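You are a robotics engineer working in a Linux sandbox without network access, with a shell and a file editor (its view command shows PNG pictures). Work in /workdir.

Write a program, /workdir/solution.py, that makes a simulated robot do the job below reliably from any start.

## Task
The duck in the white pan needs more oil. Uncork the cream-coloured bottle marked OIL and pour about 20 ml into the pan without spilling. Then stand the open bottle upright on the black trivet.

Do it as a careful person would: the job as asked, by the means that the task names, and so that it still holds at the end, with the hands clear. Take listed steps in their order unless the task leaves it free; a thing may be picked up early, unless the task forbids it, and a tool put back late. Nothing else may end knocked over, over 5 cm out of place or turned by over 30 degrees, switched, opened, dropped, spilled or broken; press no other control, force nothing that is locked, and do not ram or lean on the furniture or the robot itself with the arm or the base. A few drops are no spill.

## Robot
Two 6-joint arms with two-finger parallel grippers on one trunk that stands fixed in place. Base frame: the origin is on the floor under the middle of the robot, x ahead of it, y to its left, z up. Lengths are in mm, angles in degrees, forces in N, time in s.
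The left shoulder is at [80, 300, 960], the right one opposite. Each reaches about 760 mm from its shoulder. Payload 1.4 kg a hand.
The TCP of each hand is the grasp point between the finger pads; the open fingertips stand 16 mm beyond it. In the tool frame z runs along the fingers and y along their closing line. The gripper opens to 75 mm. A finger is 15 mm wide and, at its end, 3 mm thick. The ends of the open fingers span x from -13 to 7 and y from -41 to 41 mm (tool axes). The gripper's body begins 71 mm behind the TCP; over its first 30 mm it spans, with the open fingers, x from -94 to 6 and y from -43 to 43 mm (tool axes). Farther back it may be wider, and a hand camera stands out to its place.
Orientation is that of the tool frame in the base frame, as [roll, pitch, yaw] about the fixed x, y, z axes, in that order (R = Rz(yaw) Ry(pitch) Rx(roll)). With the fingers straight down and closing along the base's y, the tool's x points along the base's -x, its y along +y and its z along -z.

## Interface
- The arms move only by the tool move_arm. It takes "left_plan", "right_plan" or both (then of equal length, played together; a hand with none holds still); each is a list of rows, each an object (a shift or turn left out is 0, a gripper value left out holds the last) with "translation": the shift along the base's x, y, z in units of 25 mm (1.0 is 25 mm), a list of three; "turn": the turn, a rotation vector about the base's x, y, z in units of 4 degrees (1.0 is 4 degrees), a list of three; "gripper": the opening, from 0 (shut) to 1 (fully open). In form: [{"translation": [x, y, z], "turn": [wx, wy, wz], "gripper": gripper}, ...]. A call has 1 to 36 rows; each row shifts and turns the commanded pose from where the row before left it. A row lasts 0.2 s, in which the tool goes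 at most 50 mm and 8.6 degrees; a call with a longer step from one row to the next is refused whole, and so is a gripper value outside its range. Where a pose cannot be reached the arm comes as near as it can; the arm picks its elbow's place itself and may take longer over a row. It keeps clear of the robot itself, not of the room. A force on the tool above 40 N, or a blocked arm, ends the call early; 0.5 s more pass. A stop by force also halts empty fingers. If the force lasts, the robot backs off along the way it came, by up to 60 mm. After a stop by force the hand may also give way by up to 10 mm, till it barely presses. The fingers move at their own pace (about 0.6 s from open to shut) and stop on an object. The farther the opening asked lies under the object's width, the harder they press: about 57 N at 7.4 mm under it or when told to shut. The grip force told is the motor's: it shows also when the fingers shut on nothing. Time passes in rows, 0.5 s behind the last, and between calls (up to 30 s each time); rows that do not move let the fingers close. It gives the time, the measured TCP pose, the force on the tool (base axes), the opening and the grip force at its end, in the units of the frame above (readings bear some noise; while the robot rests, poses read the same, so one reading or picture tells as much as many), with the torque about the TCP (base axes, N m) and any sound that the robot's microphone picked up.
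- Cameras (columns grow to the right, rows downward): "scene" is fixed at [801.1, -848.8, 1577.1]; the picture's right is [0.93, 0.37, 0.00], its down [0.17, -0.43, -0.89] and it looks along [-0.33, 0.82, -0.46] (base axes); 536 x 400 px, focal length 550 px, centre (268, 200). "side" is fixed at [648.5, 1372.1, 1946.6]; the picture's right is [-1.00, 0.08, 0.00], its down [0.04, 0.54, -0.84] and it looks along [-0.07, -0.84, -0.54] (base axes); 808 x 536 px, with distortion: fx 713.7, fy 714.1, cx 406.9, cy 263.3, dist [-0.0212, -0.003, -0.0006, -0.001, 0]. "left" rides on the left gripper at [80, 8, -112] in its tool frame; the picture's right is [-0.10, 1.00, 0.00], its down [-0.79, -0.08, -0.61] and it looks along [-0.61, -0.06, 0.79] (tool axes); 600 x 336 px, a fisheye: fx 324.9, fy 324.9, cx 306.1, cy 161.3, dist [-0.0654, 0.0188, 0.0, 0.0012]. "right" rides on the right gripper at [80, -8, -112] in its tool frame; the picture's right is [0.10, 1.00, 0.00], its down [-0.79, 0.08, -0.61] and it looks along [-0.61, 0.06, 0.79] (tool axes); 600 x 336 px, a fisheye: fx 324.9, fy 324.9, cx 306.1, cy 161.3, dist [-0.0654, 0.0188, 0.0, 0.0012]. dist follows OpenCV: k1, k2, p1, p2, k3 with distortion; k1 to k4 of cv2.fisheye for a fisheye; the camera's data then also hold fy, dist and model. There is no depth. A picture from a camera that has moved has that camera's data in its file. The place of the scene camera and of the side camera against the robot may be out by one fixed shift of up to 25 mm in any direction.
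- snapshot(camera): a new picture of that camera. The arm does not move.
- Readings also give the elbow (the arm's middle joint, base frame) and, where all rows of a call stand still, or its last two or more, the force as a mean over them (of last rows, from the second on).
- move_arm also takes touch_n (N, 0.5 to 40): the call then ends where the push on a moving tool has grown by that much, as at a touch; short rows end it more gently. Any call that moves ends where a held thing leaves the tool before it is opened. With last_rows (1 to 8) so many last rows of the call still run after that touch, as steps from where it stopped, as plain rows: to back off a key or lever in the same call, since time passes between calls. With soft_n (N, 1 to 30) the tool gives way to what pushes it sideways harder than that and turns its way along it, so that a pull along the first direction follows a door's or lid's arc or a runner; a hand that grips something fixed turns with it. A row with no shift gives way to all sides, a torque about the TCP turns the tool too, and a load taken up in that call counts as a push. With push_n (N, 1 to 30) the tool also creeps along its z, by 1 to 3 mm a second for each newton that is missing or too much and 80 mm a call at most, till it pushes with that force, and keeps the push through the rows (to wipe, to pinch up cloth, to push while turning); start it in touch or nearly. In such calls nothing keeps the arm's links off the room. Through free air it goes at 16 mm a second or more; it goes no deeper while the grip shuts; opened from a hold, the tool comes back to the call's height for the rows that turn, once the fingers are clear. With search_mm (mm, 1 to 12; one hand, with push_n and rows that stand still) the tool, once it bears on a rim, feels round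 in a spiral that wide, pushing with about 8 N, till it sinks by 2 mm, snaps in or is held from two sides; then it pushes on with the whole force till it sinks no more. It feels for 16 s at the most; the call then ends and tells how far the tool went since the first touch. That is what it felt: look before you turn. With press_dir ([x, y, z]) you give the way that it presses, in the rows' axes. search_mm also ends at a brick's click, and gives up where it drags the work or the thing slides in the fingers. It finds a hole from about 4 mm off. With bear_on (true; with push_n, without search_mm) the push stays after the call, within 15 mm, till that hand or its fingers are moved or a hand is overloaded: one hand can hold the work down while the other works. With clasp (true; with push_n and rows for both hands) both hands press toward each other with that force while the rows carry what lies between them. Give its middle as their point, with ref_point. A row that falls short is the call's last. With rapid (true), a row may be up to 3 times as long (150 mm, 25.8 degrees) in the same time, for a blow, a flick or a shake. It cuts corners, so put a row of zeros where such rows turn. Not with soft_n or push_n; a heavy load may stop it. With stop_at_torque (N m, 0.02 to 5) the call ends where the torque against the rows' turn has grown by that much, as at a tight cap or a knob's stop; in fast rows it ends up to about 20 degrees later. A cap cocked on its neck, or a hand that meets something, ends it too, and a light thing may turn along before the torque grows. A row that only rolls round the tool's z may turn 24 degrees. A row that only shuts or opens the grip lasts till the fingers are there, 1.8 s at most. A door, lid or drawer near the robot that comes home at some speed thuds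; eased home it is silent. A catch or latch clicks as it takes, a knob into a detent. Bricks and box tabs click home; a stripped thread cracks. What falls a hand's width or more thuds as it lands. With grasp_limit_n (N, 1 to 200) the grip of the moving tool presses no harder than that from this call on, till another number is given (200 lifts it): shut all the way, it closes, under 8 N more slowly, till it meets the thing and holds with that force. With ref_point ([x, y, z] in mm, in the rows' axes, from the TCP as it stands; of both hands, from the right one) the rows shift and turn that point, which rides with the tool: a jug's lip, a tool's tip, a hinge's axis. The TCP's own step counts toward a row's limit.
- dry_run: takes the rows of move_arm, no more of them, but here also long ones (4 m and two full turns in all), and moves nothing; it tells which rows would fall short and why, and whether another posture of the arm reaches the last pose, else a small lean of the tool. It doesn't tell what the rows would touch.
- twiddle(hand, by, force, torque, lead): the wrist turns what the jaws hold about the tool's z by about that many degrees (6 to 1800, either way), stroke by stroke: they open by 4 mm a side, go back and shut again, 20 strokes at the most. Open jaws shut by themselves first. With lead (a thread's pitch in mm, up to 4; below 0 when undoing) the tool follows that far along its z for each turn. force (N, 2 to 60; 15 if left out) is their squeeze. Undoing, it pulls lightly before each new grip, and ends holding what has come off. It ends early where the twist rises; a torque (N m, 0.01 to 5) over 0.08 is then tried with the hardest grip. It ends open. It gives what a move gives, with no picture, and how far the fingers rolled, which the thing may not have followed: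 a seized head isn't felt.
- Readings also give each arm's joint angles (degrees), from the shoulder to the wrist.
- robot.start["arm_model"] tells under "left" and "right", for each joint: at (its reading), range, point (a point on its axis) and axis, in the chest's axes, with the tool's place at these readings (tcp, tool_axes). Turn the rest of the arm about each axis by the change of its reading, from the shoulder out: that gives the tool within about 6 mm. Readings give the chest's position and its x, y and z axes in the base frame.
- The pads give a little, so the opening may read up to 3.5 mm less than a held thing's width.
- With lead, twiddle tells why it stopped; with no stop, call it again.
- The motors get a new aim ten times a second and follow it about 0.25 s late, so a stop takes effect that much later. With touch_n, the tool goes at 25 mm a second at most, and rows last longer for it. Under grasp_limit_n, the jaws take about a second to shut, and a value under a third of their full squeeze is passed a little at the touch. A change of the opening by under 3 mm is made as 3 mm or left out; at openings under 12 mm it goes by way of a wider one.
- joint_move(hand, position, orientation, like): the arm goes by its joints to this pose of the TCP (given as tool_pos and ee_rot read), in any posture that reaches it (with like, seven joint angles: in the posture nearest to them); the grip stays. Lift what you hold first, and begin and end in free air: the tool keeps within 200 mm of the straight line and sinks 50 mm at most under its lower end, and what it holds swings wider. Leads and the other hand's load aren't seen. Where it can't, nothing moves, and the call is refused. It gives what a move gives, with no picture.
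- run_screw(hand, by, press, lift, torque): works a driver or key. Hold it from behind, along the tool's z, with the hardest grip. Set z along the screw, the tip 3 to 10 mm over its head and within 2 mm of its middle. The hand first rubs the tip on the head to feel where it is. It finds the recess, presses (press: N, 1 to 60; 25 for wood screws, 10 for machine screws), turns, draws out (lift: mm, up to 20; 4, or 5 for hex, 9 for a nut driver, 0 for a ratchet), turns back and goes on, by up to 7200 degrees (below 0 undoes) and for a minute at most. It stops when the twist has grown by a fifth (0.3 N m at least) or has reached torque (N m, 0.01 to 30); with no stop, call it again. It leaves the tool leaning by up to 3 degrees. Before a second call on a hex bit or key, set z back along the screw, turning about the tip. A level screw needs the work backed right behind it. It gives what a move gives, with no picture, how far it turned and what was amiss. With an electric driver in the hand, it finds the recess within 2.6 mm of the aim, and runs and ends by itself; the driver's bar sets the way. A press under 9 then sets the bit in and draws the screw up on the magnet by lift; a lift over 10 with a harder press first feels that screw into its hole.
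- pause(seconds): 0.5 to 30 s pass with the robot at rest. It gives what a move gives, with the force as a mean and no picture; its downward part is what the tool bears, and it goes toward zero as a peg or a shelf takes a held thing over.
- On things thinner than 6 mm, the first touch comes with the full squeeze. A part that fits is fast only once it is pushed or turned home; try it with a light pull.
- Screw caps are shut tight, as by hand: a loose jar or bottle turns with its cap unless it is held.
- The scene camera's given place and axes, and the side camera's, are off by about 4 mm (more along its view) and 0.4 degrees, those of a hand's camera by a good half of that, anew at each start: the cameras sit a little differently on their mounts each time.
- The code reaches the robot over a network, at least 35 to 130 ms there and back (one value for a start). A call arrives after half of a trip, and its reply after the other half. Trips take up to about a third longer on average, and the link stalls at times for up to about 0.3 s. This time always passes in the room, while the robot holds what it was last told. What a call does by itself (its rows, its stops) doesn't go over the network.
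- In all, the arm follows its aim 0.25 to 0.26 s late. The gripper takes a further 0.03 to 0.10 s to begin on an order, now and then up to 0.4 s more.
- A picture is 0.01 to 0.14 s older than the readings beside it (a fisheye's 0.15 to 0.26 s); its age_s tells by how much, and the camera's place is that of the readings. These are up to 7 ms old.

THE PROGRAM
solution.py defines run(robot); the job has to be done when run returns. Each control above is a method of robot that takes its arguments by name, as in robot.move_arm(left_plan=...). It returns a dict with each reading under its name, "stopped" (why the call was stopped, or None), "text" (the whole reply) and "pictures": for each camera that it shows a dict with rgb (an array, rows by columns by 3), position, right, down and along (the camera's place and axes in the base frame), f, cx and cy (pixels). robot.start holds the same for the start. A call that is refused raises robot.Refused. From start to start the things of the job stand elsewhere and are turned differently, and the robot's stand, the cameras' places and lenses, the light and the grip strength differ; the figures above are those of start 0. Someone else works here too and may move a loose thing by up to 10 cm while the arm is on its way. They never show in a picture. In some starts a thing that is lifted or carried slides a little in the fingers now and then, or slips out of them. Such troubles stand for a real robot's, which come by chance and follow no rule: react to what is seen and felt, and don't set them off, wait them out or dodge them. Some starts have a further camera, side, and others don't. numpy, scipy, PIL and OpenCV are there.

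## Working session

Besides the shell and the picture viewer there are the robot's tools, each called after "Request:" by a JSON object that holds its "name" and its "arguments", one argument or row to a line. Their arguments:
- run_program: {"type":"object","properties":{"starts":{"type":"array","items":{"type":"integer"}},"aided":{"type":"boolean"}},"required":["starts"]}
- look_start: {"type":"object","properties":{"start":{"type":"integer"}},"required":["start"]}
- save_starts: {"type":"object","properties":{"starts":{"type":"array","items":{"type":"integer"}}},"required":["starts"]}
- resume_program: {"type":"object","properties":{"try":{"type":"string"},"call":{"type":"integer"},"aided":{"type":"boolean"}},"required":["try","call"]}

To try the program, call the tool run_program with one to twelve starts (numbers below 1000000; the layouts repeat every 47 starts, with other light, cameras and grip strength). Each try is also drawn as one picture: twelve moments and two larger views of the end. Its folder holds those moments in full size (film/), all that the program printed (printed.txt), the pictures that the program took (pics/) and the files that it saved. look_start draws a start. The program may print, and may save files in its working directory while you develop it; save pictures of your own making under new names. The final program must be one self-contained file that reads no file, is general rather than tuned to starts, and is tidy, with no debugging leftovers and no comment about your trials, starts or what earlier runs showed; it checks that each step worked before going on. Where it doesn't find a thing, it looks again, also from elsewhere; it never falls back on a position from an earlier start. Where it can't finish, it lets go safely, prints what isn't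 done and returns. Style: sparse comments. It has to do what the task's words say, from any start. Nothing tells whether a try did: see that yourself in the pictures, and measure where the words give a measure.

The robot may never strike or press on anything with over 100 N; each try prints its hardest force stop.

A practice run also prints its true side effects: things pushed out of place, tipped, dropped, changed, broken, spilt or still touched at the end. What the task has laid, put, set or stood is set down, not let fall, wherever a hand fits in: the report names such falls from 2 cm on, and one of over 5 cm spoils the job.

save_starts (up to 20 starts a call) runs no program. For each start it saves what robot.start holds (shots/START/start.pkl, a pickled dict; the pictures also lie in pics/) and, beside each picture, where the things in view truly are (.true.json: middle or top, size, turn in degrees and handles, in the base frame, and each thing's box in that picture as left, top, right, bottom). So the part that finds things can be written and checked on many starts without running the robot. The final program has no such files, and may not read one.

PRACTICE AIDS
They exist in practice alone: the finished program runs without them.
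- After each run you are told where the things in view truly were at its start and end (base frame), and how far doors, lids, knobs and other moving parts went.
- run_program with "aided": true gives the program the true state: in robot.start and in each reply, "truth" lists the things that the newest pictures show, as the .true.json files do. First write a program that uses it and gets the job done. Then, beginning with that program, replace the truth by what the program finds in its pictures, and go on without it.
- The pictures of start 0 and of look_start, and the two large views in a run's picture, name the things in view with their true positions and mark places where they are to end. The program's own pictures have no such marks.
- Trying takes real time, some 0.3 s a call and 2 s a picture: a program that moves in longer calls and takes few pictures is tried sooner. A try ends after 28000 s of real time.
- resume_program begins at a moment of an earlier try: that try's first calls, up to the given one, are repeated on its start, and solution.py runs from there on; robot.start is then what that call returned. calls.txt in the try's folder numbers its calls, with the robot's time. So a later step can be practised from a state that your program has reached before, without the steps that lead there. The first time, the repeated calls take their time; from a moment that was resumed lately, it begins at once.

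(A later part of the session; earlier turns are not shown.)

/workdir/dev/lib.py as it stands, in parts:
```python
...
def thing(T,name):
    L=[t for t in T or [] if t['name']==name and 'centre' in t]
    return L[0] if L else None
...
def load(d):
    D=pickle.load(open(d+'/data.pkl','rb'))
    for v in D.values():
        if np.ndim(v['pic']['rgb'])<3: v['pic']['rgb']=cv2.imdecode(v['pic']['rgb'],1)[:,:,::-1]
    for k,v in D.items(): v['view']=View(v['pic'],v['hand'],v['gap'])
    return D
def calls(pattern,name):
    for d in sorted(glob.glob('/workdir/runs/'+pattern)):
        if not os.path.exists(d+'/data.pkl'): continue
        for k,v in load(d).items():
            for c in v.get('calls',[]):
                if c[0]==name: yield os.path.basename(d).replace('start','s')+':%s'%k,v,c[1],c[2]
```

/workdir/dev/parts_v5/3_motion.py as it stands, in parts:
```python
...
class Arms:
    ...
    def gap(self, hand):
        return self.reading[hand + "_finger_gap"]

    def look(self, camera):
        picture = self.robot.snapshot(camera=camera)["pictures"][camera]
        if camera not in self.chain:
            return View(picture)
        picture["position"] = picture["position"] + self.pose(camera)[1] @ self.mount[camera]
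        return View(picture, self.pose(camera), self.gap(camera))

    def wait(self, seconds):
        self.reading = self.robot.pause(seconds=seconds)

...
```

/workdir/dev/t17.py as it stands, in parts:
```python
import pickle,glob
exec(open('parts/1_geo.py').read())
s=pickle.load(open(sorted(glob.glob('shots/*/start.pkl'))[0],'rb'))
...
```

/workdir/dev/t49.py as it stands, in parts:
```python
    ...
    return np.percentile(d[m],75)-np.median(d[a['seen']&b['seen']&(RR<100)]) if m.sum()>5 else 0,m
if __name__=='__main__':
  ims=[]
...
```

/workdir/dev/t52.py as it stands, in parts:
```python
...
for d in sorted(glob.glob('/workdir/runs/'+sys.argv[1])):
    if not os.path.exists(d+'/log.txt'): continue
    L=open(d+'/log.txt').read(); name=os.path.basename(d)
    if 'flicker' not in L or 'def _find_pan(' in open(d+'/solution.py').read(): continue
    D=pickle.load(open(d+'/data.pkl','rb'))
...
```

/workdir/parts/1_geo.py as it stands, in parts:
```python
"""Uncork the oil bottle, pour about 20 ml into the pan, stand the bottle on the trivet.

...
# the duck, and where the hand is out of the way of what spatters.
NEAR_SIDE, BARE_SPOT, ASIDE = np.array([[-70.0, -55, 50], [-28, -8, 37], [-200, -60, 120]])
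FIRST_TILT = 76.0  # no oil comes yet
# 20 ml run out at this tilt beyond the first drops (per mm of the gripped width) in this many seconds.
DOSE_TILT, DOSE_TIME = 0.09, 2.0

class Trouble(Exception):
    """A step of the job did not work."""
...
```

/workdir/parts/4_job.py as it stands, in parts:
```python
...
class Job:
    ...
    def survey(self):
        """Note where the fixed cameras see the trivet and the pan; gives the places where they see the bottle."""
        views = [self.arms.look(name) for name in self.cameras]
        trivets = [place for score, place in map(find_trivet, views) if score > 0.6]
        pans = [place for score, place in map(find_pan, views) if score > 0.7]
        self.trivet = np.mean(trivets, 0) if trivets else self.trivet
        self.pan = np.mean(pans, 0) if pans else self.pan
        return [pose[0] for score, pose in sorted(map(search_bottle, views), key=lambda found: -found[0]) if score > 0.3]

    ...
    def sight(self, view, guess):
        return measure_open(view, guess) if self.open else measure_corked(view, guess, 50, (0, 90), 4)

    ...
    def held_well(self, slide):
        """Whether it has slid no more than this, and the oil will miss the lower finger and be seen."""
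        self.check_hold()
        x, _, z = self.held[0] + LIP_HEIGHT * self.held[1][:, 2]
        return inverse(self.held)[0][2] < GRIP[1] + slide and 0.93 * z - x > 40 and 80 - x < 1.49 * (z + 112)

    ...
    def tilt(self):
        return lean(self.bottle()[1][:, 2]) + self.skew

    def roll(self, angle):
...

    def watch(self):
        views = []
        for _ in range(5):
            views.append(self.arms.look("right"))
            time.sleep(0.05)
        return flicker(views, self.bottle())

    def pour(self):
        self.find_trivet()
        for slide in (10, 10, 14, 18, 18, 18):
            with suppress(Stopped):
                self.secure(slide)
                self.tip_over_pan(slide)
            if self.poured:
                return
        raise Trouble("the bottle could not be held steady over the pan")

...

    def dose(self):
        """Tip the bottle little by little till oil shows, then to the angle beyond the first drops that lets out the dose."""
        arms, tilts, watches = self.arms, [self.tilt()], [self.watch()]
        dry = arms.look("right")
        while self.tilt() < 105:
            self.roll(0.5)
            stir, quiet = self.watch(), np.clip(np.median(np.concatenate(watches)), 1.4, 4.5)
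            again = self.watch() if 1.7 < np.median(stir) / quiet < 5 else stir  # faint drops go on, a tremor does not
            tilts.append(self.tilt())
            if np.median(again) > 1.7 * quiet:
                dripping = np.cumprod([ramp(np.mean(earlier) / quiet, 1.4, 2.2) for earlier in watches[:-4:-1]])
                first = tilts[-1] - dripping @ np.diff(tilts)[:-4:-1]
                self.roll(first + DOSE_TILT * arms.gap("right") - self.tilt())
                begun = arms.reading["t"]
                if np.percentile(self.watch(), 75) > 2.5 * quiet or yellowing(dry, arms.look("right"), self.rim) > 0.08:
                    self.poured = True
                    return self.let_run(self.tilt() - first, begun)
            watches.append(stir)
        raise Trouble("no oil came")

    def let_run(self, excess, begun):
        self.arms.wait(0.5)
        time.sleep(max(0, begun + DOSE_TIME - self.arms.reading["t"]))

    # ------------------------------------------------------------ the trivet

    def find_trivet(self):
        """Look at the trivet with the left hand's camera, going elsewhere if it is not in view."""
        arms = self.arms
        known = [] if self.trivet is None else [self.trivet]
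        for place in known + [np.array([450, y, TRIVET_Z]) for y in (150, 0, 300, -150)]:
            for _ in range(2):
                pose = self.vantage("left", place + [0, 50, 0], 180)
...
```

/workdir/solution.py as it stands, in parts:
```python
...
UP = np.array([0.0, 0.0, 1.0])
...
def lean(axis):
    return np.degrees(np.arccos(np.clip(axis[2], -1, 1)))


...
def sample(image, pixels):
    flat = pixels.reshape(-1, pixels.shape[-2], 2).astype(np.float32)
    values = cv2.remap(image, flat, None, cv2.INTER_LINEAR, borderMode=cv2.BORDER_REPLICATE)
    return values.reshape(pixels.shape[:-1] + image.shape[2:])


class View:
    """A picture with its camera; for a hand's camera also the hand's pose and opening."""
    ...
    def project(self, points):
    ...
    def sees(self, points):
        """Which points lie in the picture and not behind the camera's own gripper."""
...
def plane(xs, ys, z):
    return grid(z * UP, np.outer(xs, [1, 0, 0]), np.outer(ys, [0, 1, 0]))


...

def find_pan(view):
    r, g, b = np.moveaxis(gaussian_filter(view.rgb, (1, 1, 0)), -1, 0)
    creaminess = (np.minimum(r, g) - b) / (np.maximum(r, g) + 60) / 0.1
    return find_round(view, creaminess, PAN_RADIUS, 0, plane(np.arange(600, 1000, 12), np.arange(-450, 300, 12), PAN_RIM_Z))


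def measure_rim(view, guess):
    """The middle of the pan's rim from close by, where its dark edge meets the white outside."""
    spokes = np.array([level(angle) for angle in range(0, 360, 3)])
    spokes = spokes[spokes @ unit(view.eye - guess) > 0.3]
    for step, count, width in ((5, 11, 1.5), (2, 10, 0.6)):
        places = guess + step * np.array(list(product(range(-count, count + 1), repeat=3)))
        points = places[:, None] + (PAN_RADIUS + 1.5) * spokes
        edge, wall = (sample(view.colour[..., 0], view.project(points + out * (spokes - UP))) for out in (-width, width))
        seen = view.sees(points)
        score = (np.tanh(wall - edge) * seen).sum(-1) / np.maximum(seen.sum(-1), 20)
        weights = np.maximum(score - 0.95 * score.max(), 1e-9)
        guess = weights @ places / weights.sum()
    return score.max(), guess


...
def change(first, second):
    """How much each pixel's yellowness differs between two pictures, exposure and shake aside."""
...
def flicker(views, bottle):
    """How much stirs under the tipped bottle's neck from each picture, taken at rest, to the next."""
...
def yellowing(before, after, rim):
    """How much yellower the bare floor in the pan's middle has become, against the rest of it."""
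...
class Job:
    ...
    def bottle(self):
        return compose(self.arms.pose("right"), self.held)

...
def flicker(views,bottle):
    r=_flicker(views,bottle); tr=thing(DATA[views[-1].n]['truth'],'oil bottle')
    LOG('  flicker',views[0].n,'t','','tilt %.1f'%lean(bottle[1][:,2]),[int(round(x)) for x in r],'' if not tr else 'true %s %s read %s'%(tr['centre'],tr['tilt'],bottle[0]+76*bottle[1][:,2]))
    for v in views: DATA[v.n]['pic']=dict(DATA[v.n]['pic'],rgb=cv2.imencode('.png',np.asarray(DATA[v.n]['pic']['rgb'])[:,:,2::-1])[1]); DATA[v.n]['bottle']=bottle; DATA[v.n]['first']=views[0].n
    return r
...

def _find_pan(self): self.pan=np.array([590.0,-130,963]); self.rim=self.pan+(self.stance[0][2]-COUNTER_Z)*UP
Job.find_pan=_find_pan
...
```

View /workdir/dev/v.png

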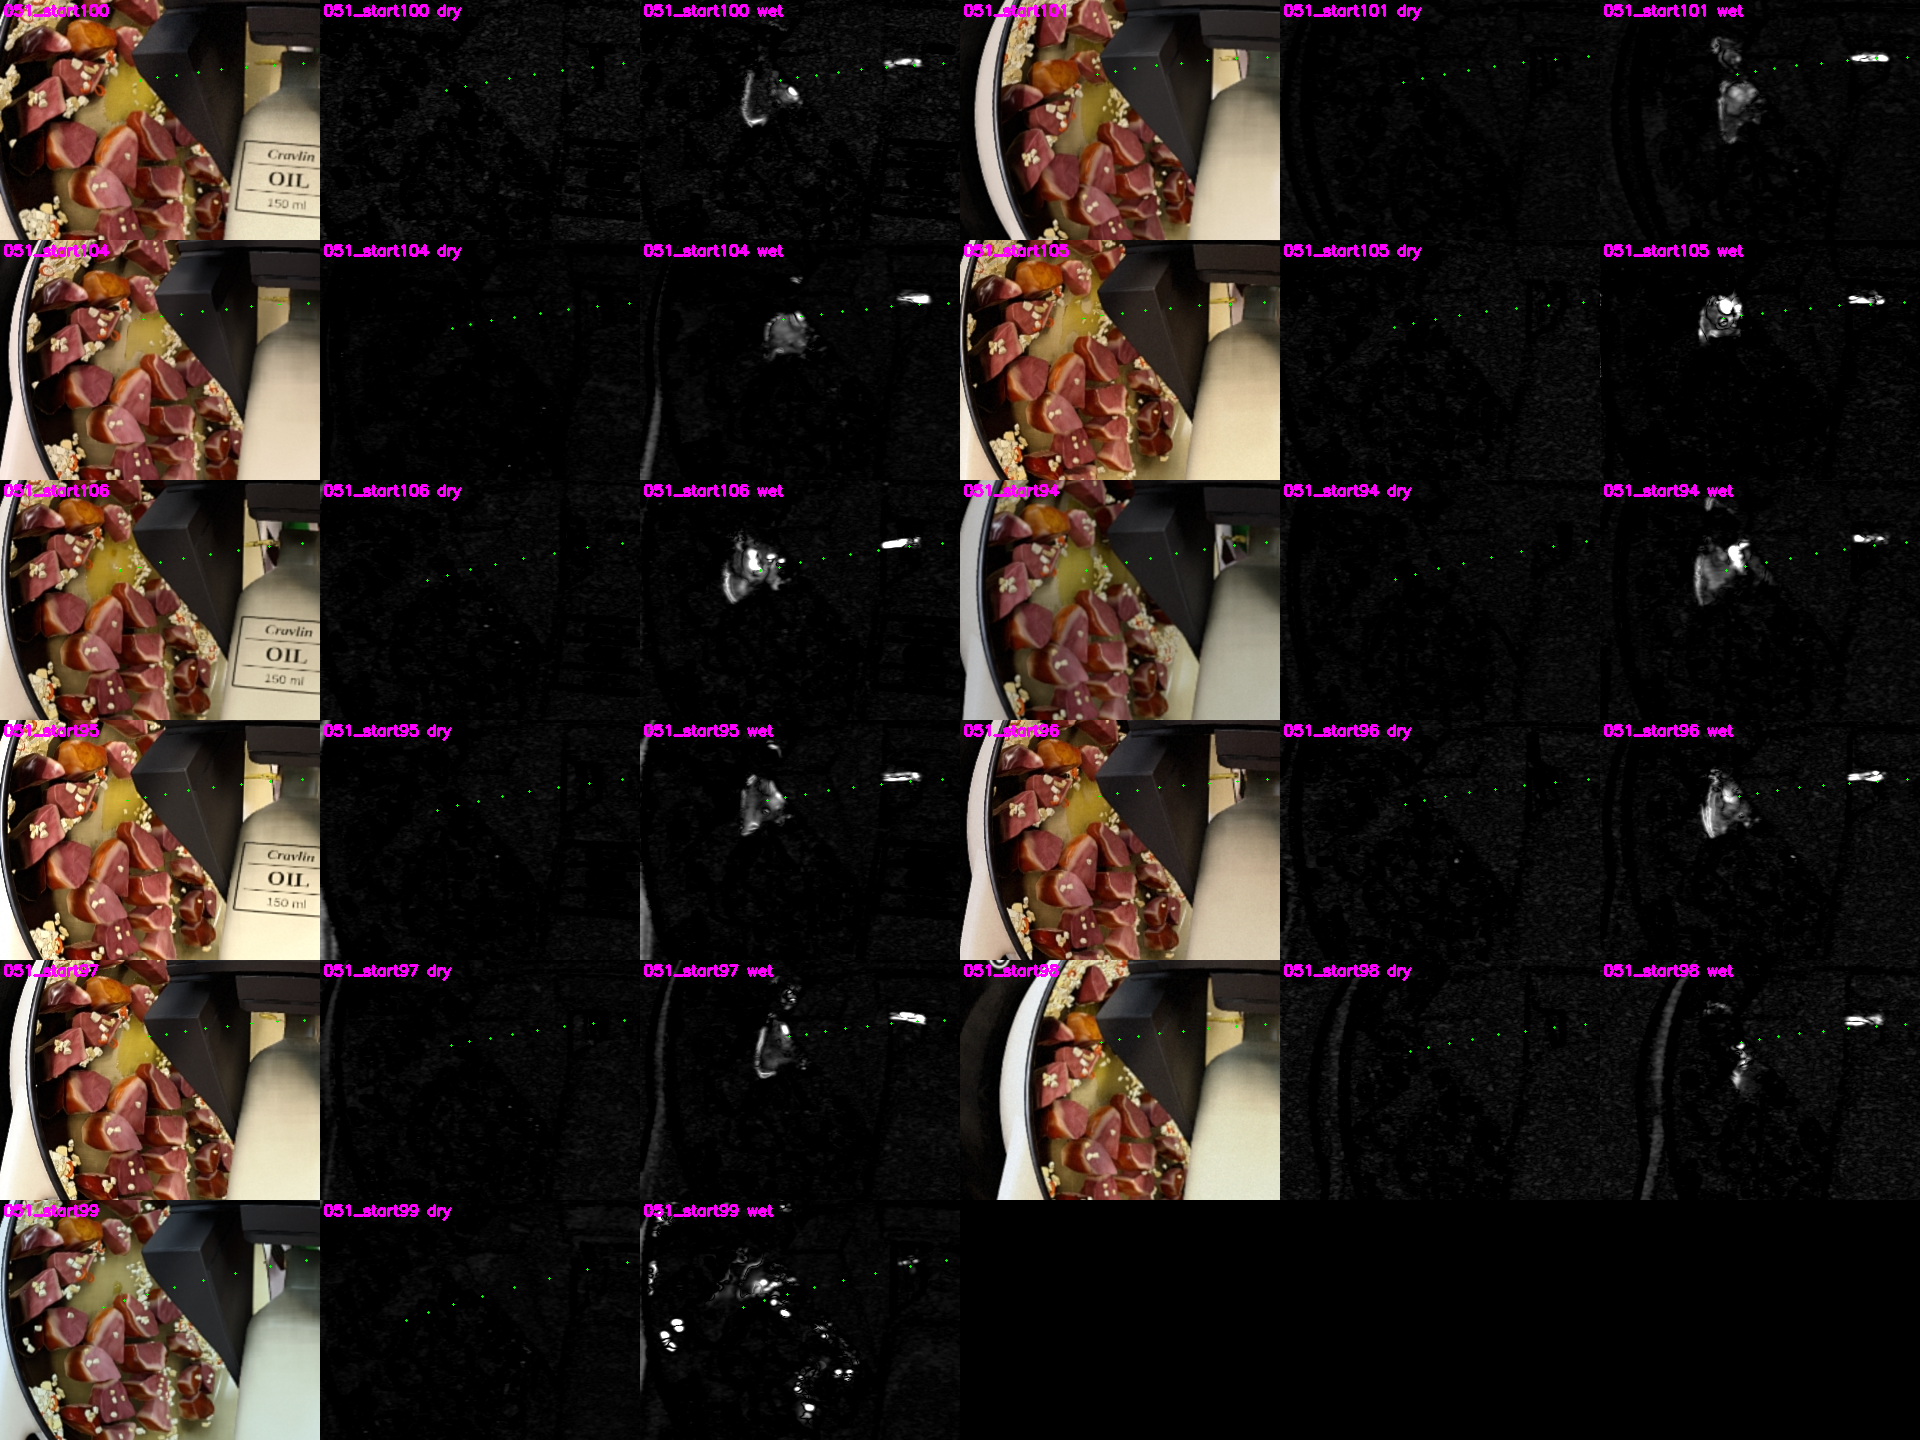

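```bash
cd /workdir/dev; nproc; cat > t58.py <<'EOF'
from lib import *
import re
from multiprocessing import Pool
os.makedirs('rp',exist_ok=True)
def work(d):
    name=os.path.basename(d)
    if not os.path.exists(d+'/log.txt') or os.path.exists('rp/'+name+'.pkl'): return
    L=open(d+'/log.txt').read()
    if 'flicker' not in L or 'def _find_pan(' in open(d+'/solution.py').read(): return
    D=pickle.load(open(d+'/data.pkl','rb'))
    def V(k):
        p=dict(D[k]['pic'])
        if np.ndim(p['rgb'])<3: p['rgb']=cv2.imdecode(p['rgb'],1)[:,:,::-1]
        return View(p,D[k]['hand'],D[k]['gap'])
    rim=[c[2] for v in D.values() for c in v['calls'] if c[0]=='measure_rim']
    pans=[c[2][1] for v in D.values() for c in v['calls'] if c[0]=='find_pan' and c[2][0]>0.45]
    rim=rim[-1][1] if rim and rim[-1][0]>0.35 else np.mean(pans,0)+15*UP
    K=sorted(set(v['first'] for v in D.values() if 'first' in v))
    out=[]; prev=None
    s=np.arange(-110,111,2.0); pts=rim+plane(s,s,-54)
    for k in K:
        W=[V(j) for j in D if D[j].get('first')==k]; bottle=D[k]['bottle']
        px=W[0].project(pts)
        ch=np.array([sample(change(a.rgb,b.rgb).astype(np.float32),px) for a,b in zip(W,W[1:])]).astype(np.float16)
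        out.append(dict(k=k,t=D[k]['t'],tilt=lean(bottle[1][:,2]),lip=bottle[0]+152*bottle[1][:,2]-rim,ch=ch,seen=W[0].sees(pts),fl=flicker(W,bottle),y=yellowing(prev,W[-1],rim) if prev else 0))
        prev=W[-1]
    pickle.dump(out,open('rp/'+name+'.pkl','wb'))
if __name__=='__main__':
    Pool(6).map(work,sorted(glob.glob('/workdir/runs/'+sys.argv[1])),1)
EOF
time OMP_NUM_THREADS=1 python t58.py '0[45]*'; cat > t59.py <<'EOF'
from lib import *
s=np.arange(-110,111,2.0); R=np.hypot(*np.meshgrid(s,s))
def rip(o):
    m=o['seen']&(R<90); c=o['ch'].astype(np.float32)
    return [np.sort(x[m])[-25] for x in c]
if __name__=='__main__':
  for f in sorted(glob.glob('rp/'+sys.argv[1]+'.pkl')):
    O=pickle.load(open(f,'rb')); r=np.array([np.median(rip(o)) for o in O]); y=np.array([o['y'] for o in O])*100
    n=int(sys.argv[2]) if len(sys.argv)>2 else 6
    print(f[3:-4].replace('start',''),'pre r %.1f/%.1f y %.0f'%(np.median(r[:-n]),r[:-n].max(),y[:-n].max()),' '.join('%.1f:f%d,r%.1f,y%.0f'%(o['tilt'],np.median(o['fl']),a,b) for o,a,b in list(zip(O,r,y))[-n:]))
EOF
python t59.py '*'
```

```text
2
041_10 pre r 2.0/2.3 y 3 92.9:f27,r2.0,y1 93.1:f32,r2.0,y2 93.9:f38,r2.2,y1 94.0:f28,r2.0,y1 94.8:f33,r2.1,y1 96.2:f27,r2.0,y0
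041_15 pre r 2.2/2.6 y 1 84.8:f3,r2.2,y1 85.1:f4,r2.2,y1 85.7:f3,r2.2,y0 85.9:f3,r2.0,y1 86.5:f25,r15.6,y18 89.4:f21,r9.9,y28
041_19 pre r 1.0/1.5 y 1 93.6:f10,r1.0,y0 94.1:f14,r1.3,y1 97.4:f22,r1.6,y-0 97.6:f17,r2.8,y0 98.5:f53,r39.6,y11 99.4:f20,r36.7,y0
041_20 pre r 1.8/2.6 y 2 89.1:f3,r1.7,y1 89.6:f2,r1.7,y1 90.3:f2,r1.6,y1 90.4:f6,r1.7,y1 91.0:f15,r14.4,y18 93.5:f30,r5.6,y8
042_10 pre r 2.0/2.2 y 13 89.5:f3,r1.8,y1 89.9:f3,r1.8,y0 90.2:f11,r1.9,y1 90.2:f25,r2.0,y0 93.0:f34,r2.2,y5 93.0:f31,r2.2,y0
042_19 pre r 1.3/2.1 y 1 84.8:f2,r1.2,y1 85.3:f1,r0.8,y0 85.8:f2,r0.9,y0 86.4:f21,r20.0,y1 89.9:f43,r2.0,y2 89.9:f37,r1.0,y0
042_20 pre r 1.9/2.7 y 1 90.0:f2,r1.7,y1 90.4:f2,r1.6,y1 90.9:f3,r1.7,y0 91.4:f17,r1.8,y21 95.1:f18,r2.5,y9 95.1:f31,r3.8,y23
042_22 pre r 1.5/1.7 y 1 82.4:f2,r1.5,y0 83.1:f10,r3.0,y1 83.1:f2,r3.0,y16 83.6:f14,r4.2,y9 86.0:f56,r3.2,y26 86.0:f33,r3.2,y6
046_10 pre r 2.2/2.7 y 24 90.3:f5,r2.4,y0 90.8:f4,r2.5,y1 91.3:f9,r2.4,y2 91.3:f13,r2.6,y2 94.0:f14,r2.3,y2 94.0:f14,r2.6,y4
046_20 pre r 2.1/2.3 y 1 90.0:f2,r2.1,y1 90.4:f3,r3.4,y0 90.4:f3,r1.9,y1 90.8:f27,r5.0,y23 94.0:f41,r3.2,y7 94.0:f30,r4.6,y7
046_25 pre r 2.6/4.1 y 23 89.5:f10,r2.5,y0 89.5:f9,r2.7,y2 90.0:f18,r2.9,y1 90.0:f12,r2.7,y2 92.2:f25,r2.9,y2 92.2:f28,r11.0,y3
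046_31 pre r 1.8/2.1 y 1 89.1:f2,r1.7,y0 89.4:f2,r1.6,y0 90.1:f6,r1.7,y0 90.1:f16,r3.6,y12 93.3:f28,r2.3,y0 93.3:f23,r2.1,y1
046_4 pre r 2.5/3.0 y 1 88.1:f3,r2.4,y0 88.7:f3,r2.5,y1 89.3:f3,r2.3,y1 89.5:f19,r35.0,y21 92.9:f36,r4.7,y1 92.9:f42,r5.5,y3
046_8 pre r 1.7/19.0 y 21 86.3:f1,r1.3,y0 86.8:f1,r1.1,y1 87.1:f1,r1.1,y1 87.5:f19,r2.2,y1 90.8:f15,r1.5,y2 90.8:f20,r2.7,y4
048_33 pre r 1.5/2.0 y 0 83.3:f2,r1.6,y0 83.9:f2,r1.4,y0 84.4:f2,r2.1,y0 84.8:f32,r31.7,y18 87.4:f50,r13.3,y13 87.4:f63,r10.9,y8
048_34 pre r 1.4/1.7 y 1 83.7:f1,r1.1,y0 84.4:f2,r1.1,y0 84.9:f2,r1.3,y0 85.3:f13,r1.1,y0 88.2:f31,r5.0,y27 88.2:f26,r4.9,y8
048_35 pre r 2.5/2.7 y 2 89.4:f3,r2.5,y1 89.7:f3,r2.4,y1 90.2:f9,r2.4,y0 90.2:f7,r2.5,y1 92.8:f22,r3.4,y17 92.8:f29,r3.1,y2
048_36 pre r 1.0/1.2 y 2 86.4:f1,r0.9,y0 86.6:f1,r1.1,y0 87.1:f1,r0.9,y0 87.8:f17,r23.3,y17 90.4:f25,r4.7,y4 90.4:f19,r20.9,y4
048_37 pre r 2.3/2.4 y 1 85.4:f9,r2.8,y1 85.4:f3,r3.5,y0 85.7:f9,r5.5,y20 85.7:f8,r2.8,y1 88.1:f18,r5.3,y1 88.1:f18,r3.9,y9
048_38 pre r 1.3/1.8 y 1 85.5:f1,r1.2,y1 85.8:f2,r1.3,y0 85.8:f2,r1.4,y0 86.5:f17,r15.0,y21 88.4:f64,r3.3,y7 88.4:f42,r7.3,y11
050_47 pre r 2.3/2.6 y 1 85.7:f3,r2.2,y1 85.9:f3,r2.5,y1 86.9:f3,r2.4,y1 87.2:f18,r14.9,y20 89.8:f66,r2.6,y2 89.8:f49,r4.7,y-0
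050_48 pre r 1.8/1.9 y 1 84.4:f2,r1.8,y1 84.6:f2,r1.9,y0 84.9:f2,r1.7,y0 85.6:f39,r27.4,y18 88.6:f46,r5.6,y1 88.6:f56,r5.0,y-1
050_49 pre r 1.6/1.9 y 1 89.9:f1,r1.5,y1 90.4:f2,r1.6,y0 90.9:f2,r21.4,y21 91.6:f20,r3.2,y1 94.0:f48,r3.8,y0 94.0:f32,r4.3,y1
050_51 pre r 1.8/2.4 y 1 86.3:f2,r1.4,y0 86.8:f1,r1.6,y0 87.3:f2,r1.6,y0 87.7:f12,r18.0,y21 90.9:f42,r3.0,y1 90.9:f47,r5.7,y0
050_54 pre r 1.6/1.9 y 1 90.1:f1,r1.4,y0 90.7:f2,r1.4,y1 90.9:f2,r1.4,y0 91.5:f18,r2.5,y20 94.2:f37,r4.8,y1 94.2:f56,r6.2,y1
050_58 pre r 1.1/1.2 y 1 86.6:f1,r0.9,y0 87.0:f1,r1.1,y0 87.3:f1,r1.0,y0 87.8:f12,r30.3,y17 90.9:f64,r10.0,y-1 90.9:f41,r7.0,y0
050_60 pre r 1.2/1.6 y 0 85.9:f1,r1.0,y0 86.3:f1,r1.2,y0 86.7:f1,r1.0,y0 87.3:f21,r31.6,y18 90.3:f36,r7.1,y1 90.3:f55,r9.3,y12
050_61 pre r 1.5/1.5 y 0 83.9:f1,r1.6,y1 84.5:f3,r4.8,y19 84.8:f10,r2.0,y0 84.8:f19,r2.3,y1 87.0:f59,r4.8,y-0 87.0:f63,r3.6,y2
050_64 pre r 1.6/2.1 y 1 86.3:f2,r1.4,y0 86.6:f1,r1.5,y0 87.2:f2,r1.6,y0 87.6:f14,r3.7,y22 90.1:f34,r6.9,y0 90.1:f37,r8.5,y3
050_68 pre r 1.5/1.7 y 1 90.6:f2,r1.5,y0 91.2:f2,r1.6,y0 91.6:f2,r1.5,y0 92.3:f36,r9.8,y18 94.8:f71,r8.1,y7 94.8:f72,r32.2,y13
050_75 pre r 2.7/68.1 y 23 100.3:f8,r70.0,y9 100.3:f6,r55.0,y-44 100.7:f4,r56.7,y24 101.2:f26,r65.0,y19 103.4:f13,r68.7,y29 103.4:f12,r55.6,y-18
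050_82 pre r 1.4/2.0 y 1 86.3:f2,r1.9,y1 86.3:f2,r2.6,y0 86.7:f3,r2.3,y0 86.7:f3,r1.6,y0 89.3:f31,r17.2,y25 89.3:f27,r3.3,y0
051_100 pre r 2.2/2.6 y 1 86.8:f3,r2.1,y0 87.5:f3,r2.1,y1 87.9:f3,r2.0,y1 88.3:f25,r20.9,y16 91.6:f26,r8.5,y50 91.6:f27,r7.8,y3
051_101 pre r 1.2/1.4 y 1 87.6:f1,r1.0,y0 88.3:f2,r1.1,y0 88.5:f2,r1.0,y-0 89.2:f13,r11.1,y16 91.9:f40,r7.7,y40 91.9:f40,r10.9,y16
051_104 pre r 1.1/1.6 y 1 88.3:f1,r1.0,y1 88.6:f1,r1.1,y0 89.2:f1,r1.2,y1 89.5:f23,r26.0,y15 92.2:f31,r6.7,y22 92.2:f42,r19.1,y23
051_105 pre r 1.7/1.9 y 1 88.9:f2,r1.6,y1 89.3:f2,r1.6,y0 89.6:f2,r1.5,y0 90.1:f19,r1.8,y1 93.0:f41,r20.6,y29 93.0:f43,r12.3,y40
051_106 pre r 1.4/1.6 y 1 83.6:f2,r1.2,y1 84.0:f2,r1.4,y0 84.6:f3,r1.2,y1 84.9:f15,r2.4,y0 87.7:f47,r15.4,y48 87.7:f55,r26.3,y16
051_110 pre r 1.1/1.6 y 1 82.8:f2,r1.0,y0 83.4:f1,r0.8,y0 84.0:f4,r0.7,y0 84.0:f3,r1.2,y0 87.5:f17,r27.2,y25 87.5:f12,r7.2,y8
051_94 pre r 1.4/1.5 y 1 83.7:f1,r1.3,y0 84.0:f1,r1.3,y1 84.5:f2,r1.3,y0 85.1:f10,r15.3,y24 87.8:f56,r18.4,y46 87.8:f40,r19.6,y1
051_95 pre r 1.3/1.5 y 1 86.4:f2,r1.1,y0 86.9:f2,r1.2,y0 87.3:f2,r1.2,y0 87.8:f15,r24.0,y18 90.9:f25,r9.7,y34 90.9:f37,r8.8,y13
051_96 pre r 1.8/2.1 y 1 88.8:f2,r1.7,y1 89.3:f2,r1.9,y0 89.7:f3,r1.9,y1 90.2:f29,r9.4,y22 93.3:f47,r15.4,y55 93.3:f38,r13.1,y6
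051_97 pre r 1.3/1.8 y 1 87.2:f3,r1.4,y0 87.8:f2,r1.3,y0 88.1:f1,r1.0,y0 88.6:f19,r3.4,y25 91.5:f37,r8.4,y45 91.5:f41,r8.1,y17
051_98 pre r 2.0/2.3 y 1 87.7:f2,r1.8,y1 88.4:f2,r1.8,y1 89.0:f3,r2.2,y1 89.6:f14,r14.5,y15 92.9:f31,r8.7,y30 92.9:f38,r11.6,y10
051_99 pre r 1.2/1.6 y 0 76.2:f1,r1.1,y0 76.8:f1,r1.3,y1 77.3:f7,r1.3,y0 77.3:f10,r1.4,y0 80.1:f19,r27.0,y15 80.1:f3,r1.3,y0
real	3m29.927s
user	6m49.348s
sys	0m4.702s
```

```bash
cd /workdir; python - <<'EOF'
p='parts/4_job.py'; s=open(p).read()
a=s.index("    def watch(self):"); b=s.index("    def pour(self):")
s=s[:a]+'''    def watch(self, before=None):
        """How much stirs under the lip, whether the pan has got more oil since a picture before, and the last picture."""
        views = []
        for _ in range(5):
            views.append(self.arms.look("right"))
            time.sleep(0.05)
        wetter = before is not None and yellowing(before, views[-1], self.rim) > 0.06
        return np.median(flicker(views, self.bottle())), wetter, views[-1]

'''+s[b:]
a=s.index("    def dose(self):"); b=s.index("    # ------------------------------------------------------------ the trivet")
s=s[:a]+'''    def dose(self):
        """Tip the bottle little by little till oil shows, then to the angle beyond the first drops that lets out the dose."""
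        arms, first = self.arms, None
        stir, _, view = self.watch()
        stirs = [stir]
        while self.tilt() < 105:
            self.roll(0.5)
            stir, wetter, view = self.watch(view)
            stream, dripped = np.clip(3 * np.median(stirs), 10, 14), first is not None
            stirs.append(stir)
            if not (wetter or stir > stream):
                first = None
            elif not dripped:
                first = self.tilt()
            if wetter or dripped and stir > stream:
                full = first + DOSE_TILT * arms.gap("right")
                self.roll(full - self.tilt())
                end = arms.reading["t"] + DOSE_TIME
                if full - self.tilt() > 0.7:
                    self.roll(full - self.tilt())
                stir, wetter, view = self.watch(view)
                if wetter or stir > stream:
                    self.poured = True
                    arms.wait(0.5)
                    return time.sleep(max(0, end - arms.reading["t"]))
                first = None
        raise Trouble("no oil came")

'''+s[b:]
s=s.replace("80 - x < 1.49 * (z + 112)","80 - x < 1.51 * (z + 112)")
open(p,'w').write(s)
p='parts/1_geo.py'; s=open(p).read()
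s=s.replace("DOSE_TILT, DOSE_TIME = 0.09, 2.0","DOSE_TILT, DOSE_TIME = 0.106, 2.0").replace("[-28, -8, 37]","[-28, -8, 40]")
open(p,'w').write(s)
EOF
grep -n "flicker\|> dose\|< dose" runs/051_start99/log.txt | tail -9 | cut -c1-150; grep "flicker" runs/051_start110/log.txt | tail -5 | cut -c1-150
```

```text
207: 147.7   flicker 105 t  tilt 75.2 [3, 2, 1, 2] true [784.0, -159.0, 1048.0] 82 read [ 777.1 -164.  1055.4]
209: 149.8   flicker 110 t  tilt 75.5 [2, 2, 2, 2] true [784.0, -159.0, 1048.0] 82 read [ 777.3 -164.1 1055.7]
211: 152.0   flicker 115 t  tilt 76.2 [1, 1, 2, 2] true [784.0, -159.0, 1049.0] 83 read [ 777.3 -163.7 1056. ]
213: 154.2   flicker 120 t  tilt 76.8 [1, 4, 2, 1] true [785.0, -159.0, 1050.0] 83 read [ 777.7 -164.  1057.1]
215: 156.3   flicker 125 t  tilt 77.3 [13, 10, 4, 2] true [785.0, -159.0, 1050.0] 84 read [ 777.7 -163.5 1057.6]
216: 156.3   flicker 130 t  tilt 77.3 [10, 10, 3, 11] true [785.0, -158.0, 1050.0] 84 read [ 777.7 -163.5 1057.6]
219: 160.7   flicker 135 t  tilt 80.1 [23, 20, 19, 1] true [785.0, -156.0, 1044.0] 86 read [ 778.1 -161.7 1050.9]
220: 160.7   flicker 140 t  tilt 80.1 [2, 5, 2, 5] true [785.0, -156.0, 1044.0] 86 read [ 778.1 -161.7 1050.9]
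221: 167.3 < dose None
 143.0   flicker 148 t  tilt 83.4 [1, 2, 3, 2] true [776.0, -145.0, 1041.0] 82 read [ 770.1 -140.2 1054.9]
 144.8   flicker 153 t  tilt 84.0 [5, 14, 4, 3] true [776.0, -145.0, 1040.0] 83 read [ 770.5 -140.3 1055. ]
 144.8   flicker 158 t  tilt 84.0 [5, 3, 1, 5] true [776.0, -145.0, 1040.0] 83 read [ 770.5 -140.3 1055. ]
 148.4   flicker 163 t  tilt 87.5 [24, 17, 15, 18] true [776.0, -145.0, 1038.0] 86 read [ 770.5 -139.8 1052. ]
 148.4   flicker 168 t  tilt 87.5 [20, 10, 15, 9] true [776.0, -145.0, 1038.0] 86 read [ 770.5 -139.8 1052. ]
```

```bash
cd /workdir/dev; cat > mkc.py <<'EOF'
# collect views in which the corked bottle was searched/measured, with a reference pose
from lib import *
S=[]
for d in sorted(glob.glob('/workdir/runs/0[345]*')):
    if not os.path.exists(d+'/data.pkl') or int(os.path.basename(d)[:3])<36: continue
    D=pickle.load(open(d+'/data.pkl','rb'))
    for k,v in D.items():
        for c in v['calls']:
            if c[0] in ('search_bottle','measure_corked'):
                S.append(dict(name=os.path.basename(d).replace('start','')+':%d'%k,pic=v['pic'],hand=v['hand'],gap=v['gap'],camera=v['camera'],kind=c[0],args=c[1],res=c[2],truth=thing(v['truth'],'oil bottle')))
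print(len(S))
for s in S: s['pic']=dict(s['pic'],rgb=cv2.imencode('.png',np.asarray(s['pic']['rgb'])[:,:,2::-1].astype(np.uint8))[1])
pickle.dump(S,open('corked.pkl','wb'))
import collections
C=collections.defaultdict(list)
for s in S: C[s['kind'],s['camera']].append(s['res'][0])
for k,v in C.items(): print(k,len(v),np.percentile(v,[0,2,5,10,50,100]).round(2)*100,[(s['name'],round(s['res'][0],2)) for s in S if (s['kind'],s['camera'])==k and s['res'][0]<(0.42 if s['hand'] else 0.33)])
EOF
python mkc.py
```

```text
576
('search_bottle', 'scene') 86 [19. 21. 23. 38. 61. 81.] [('036_10:9', 0.22), ('036_10:18', 0.2), ('041_19:8', 0.26), ('042_19:8', 0.26), ('048_33:0', 0.22), ('048_34:0', 0.33), ('050_60:9', 0.21), ('050_60:18', 0.19)]
('search_bottle', 'side') 86 [19. 27. 37. 43. 56. 78.] [('041_19:9', 0.27), ('042_19:9', 0.3), ('047_24:9', 0.19), ('050_54:1', 0.27)]
('search_bottle', 'right') 92 [20. 21. 35. 49. 59. 73.] [('052_157:2', 0.23), ('052_157:3', 0.21), ('052_157:4', 0.2), ('052_157:5', 0.21), ('052_157:7', 0.21)]
('measure_corked', 'right') 213 [44. 49. 51. 55. 64. 80.] []
('measure_corked', 'left') 99 [57. 58. 64. 67. 74. 84.] []
```

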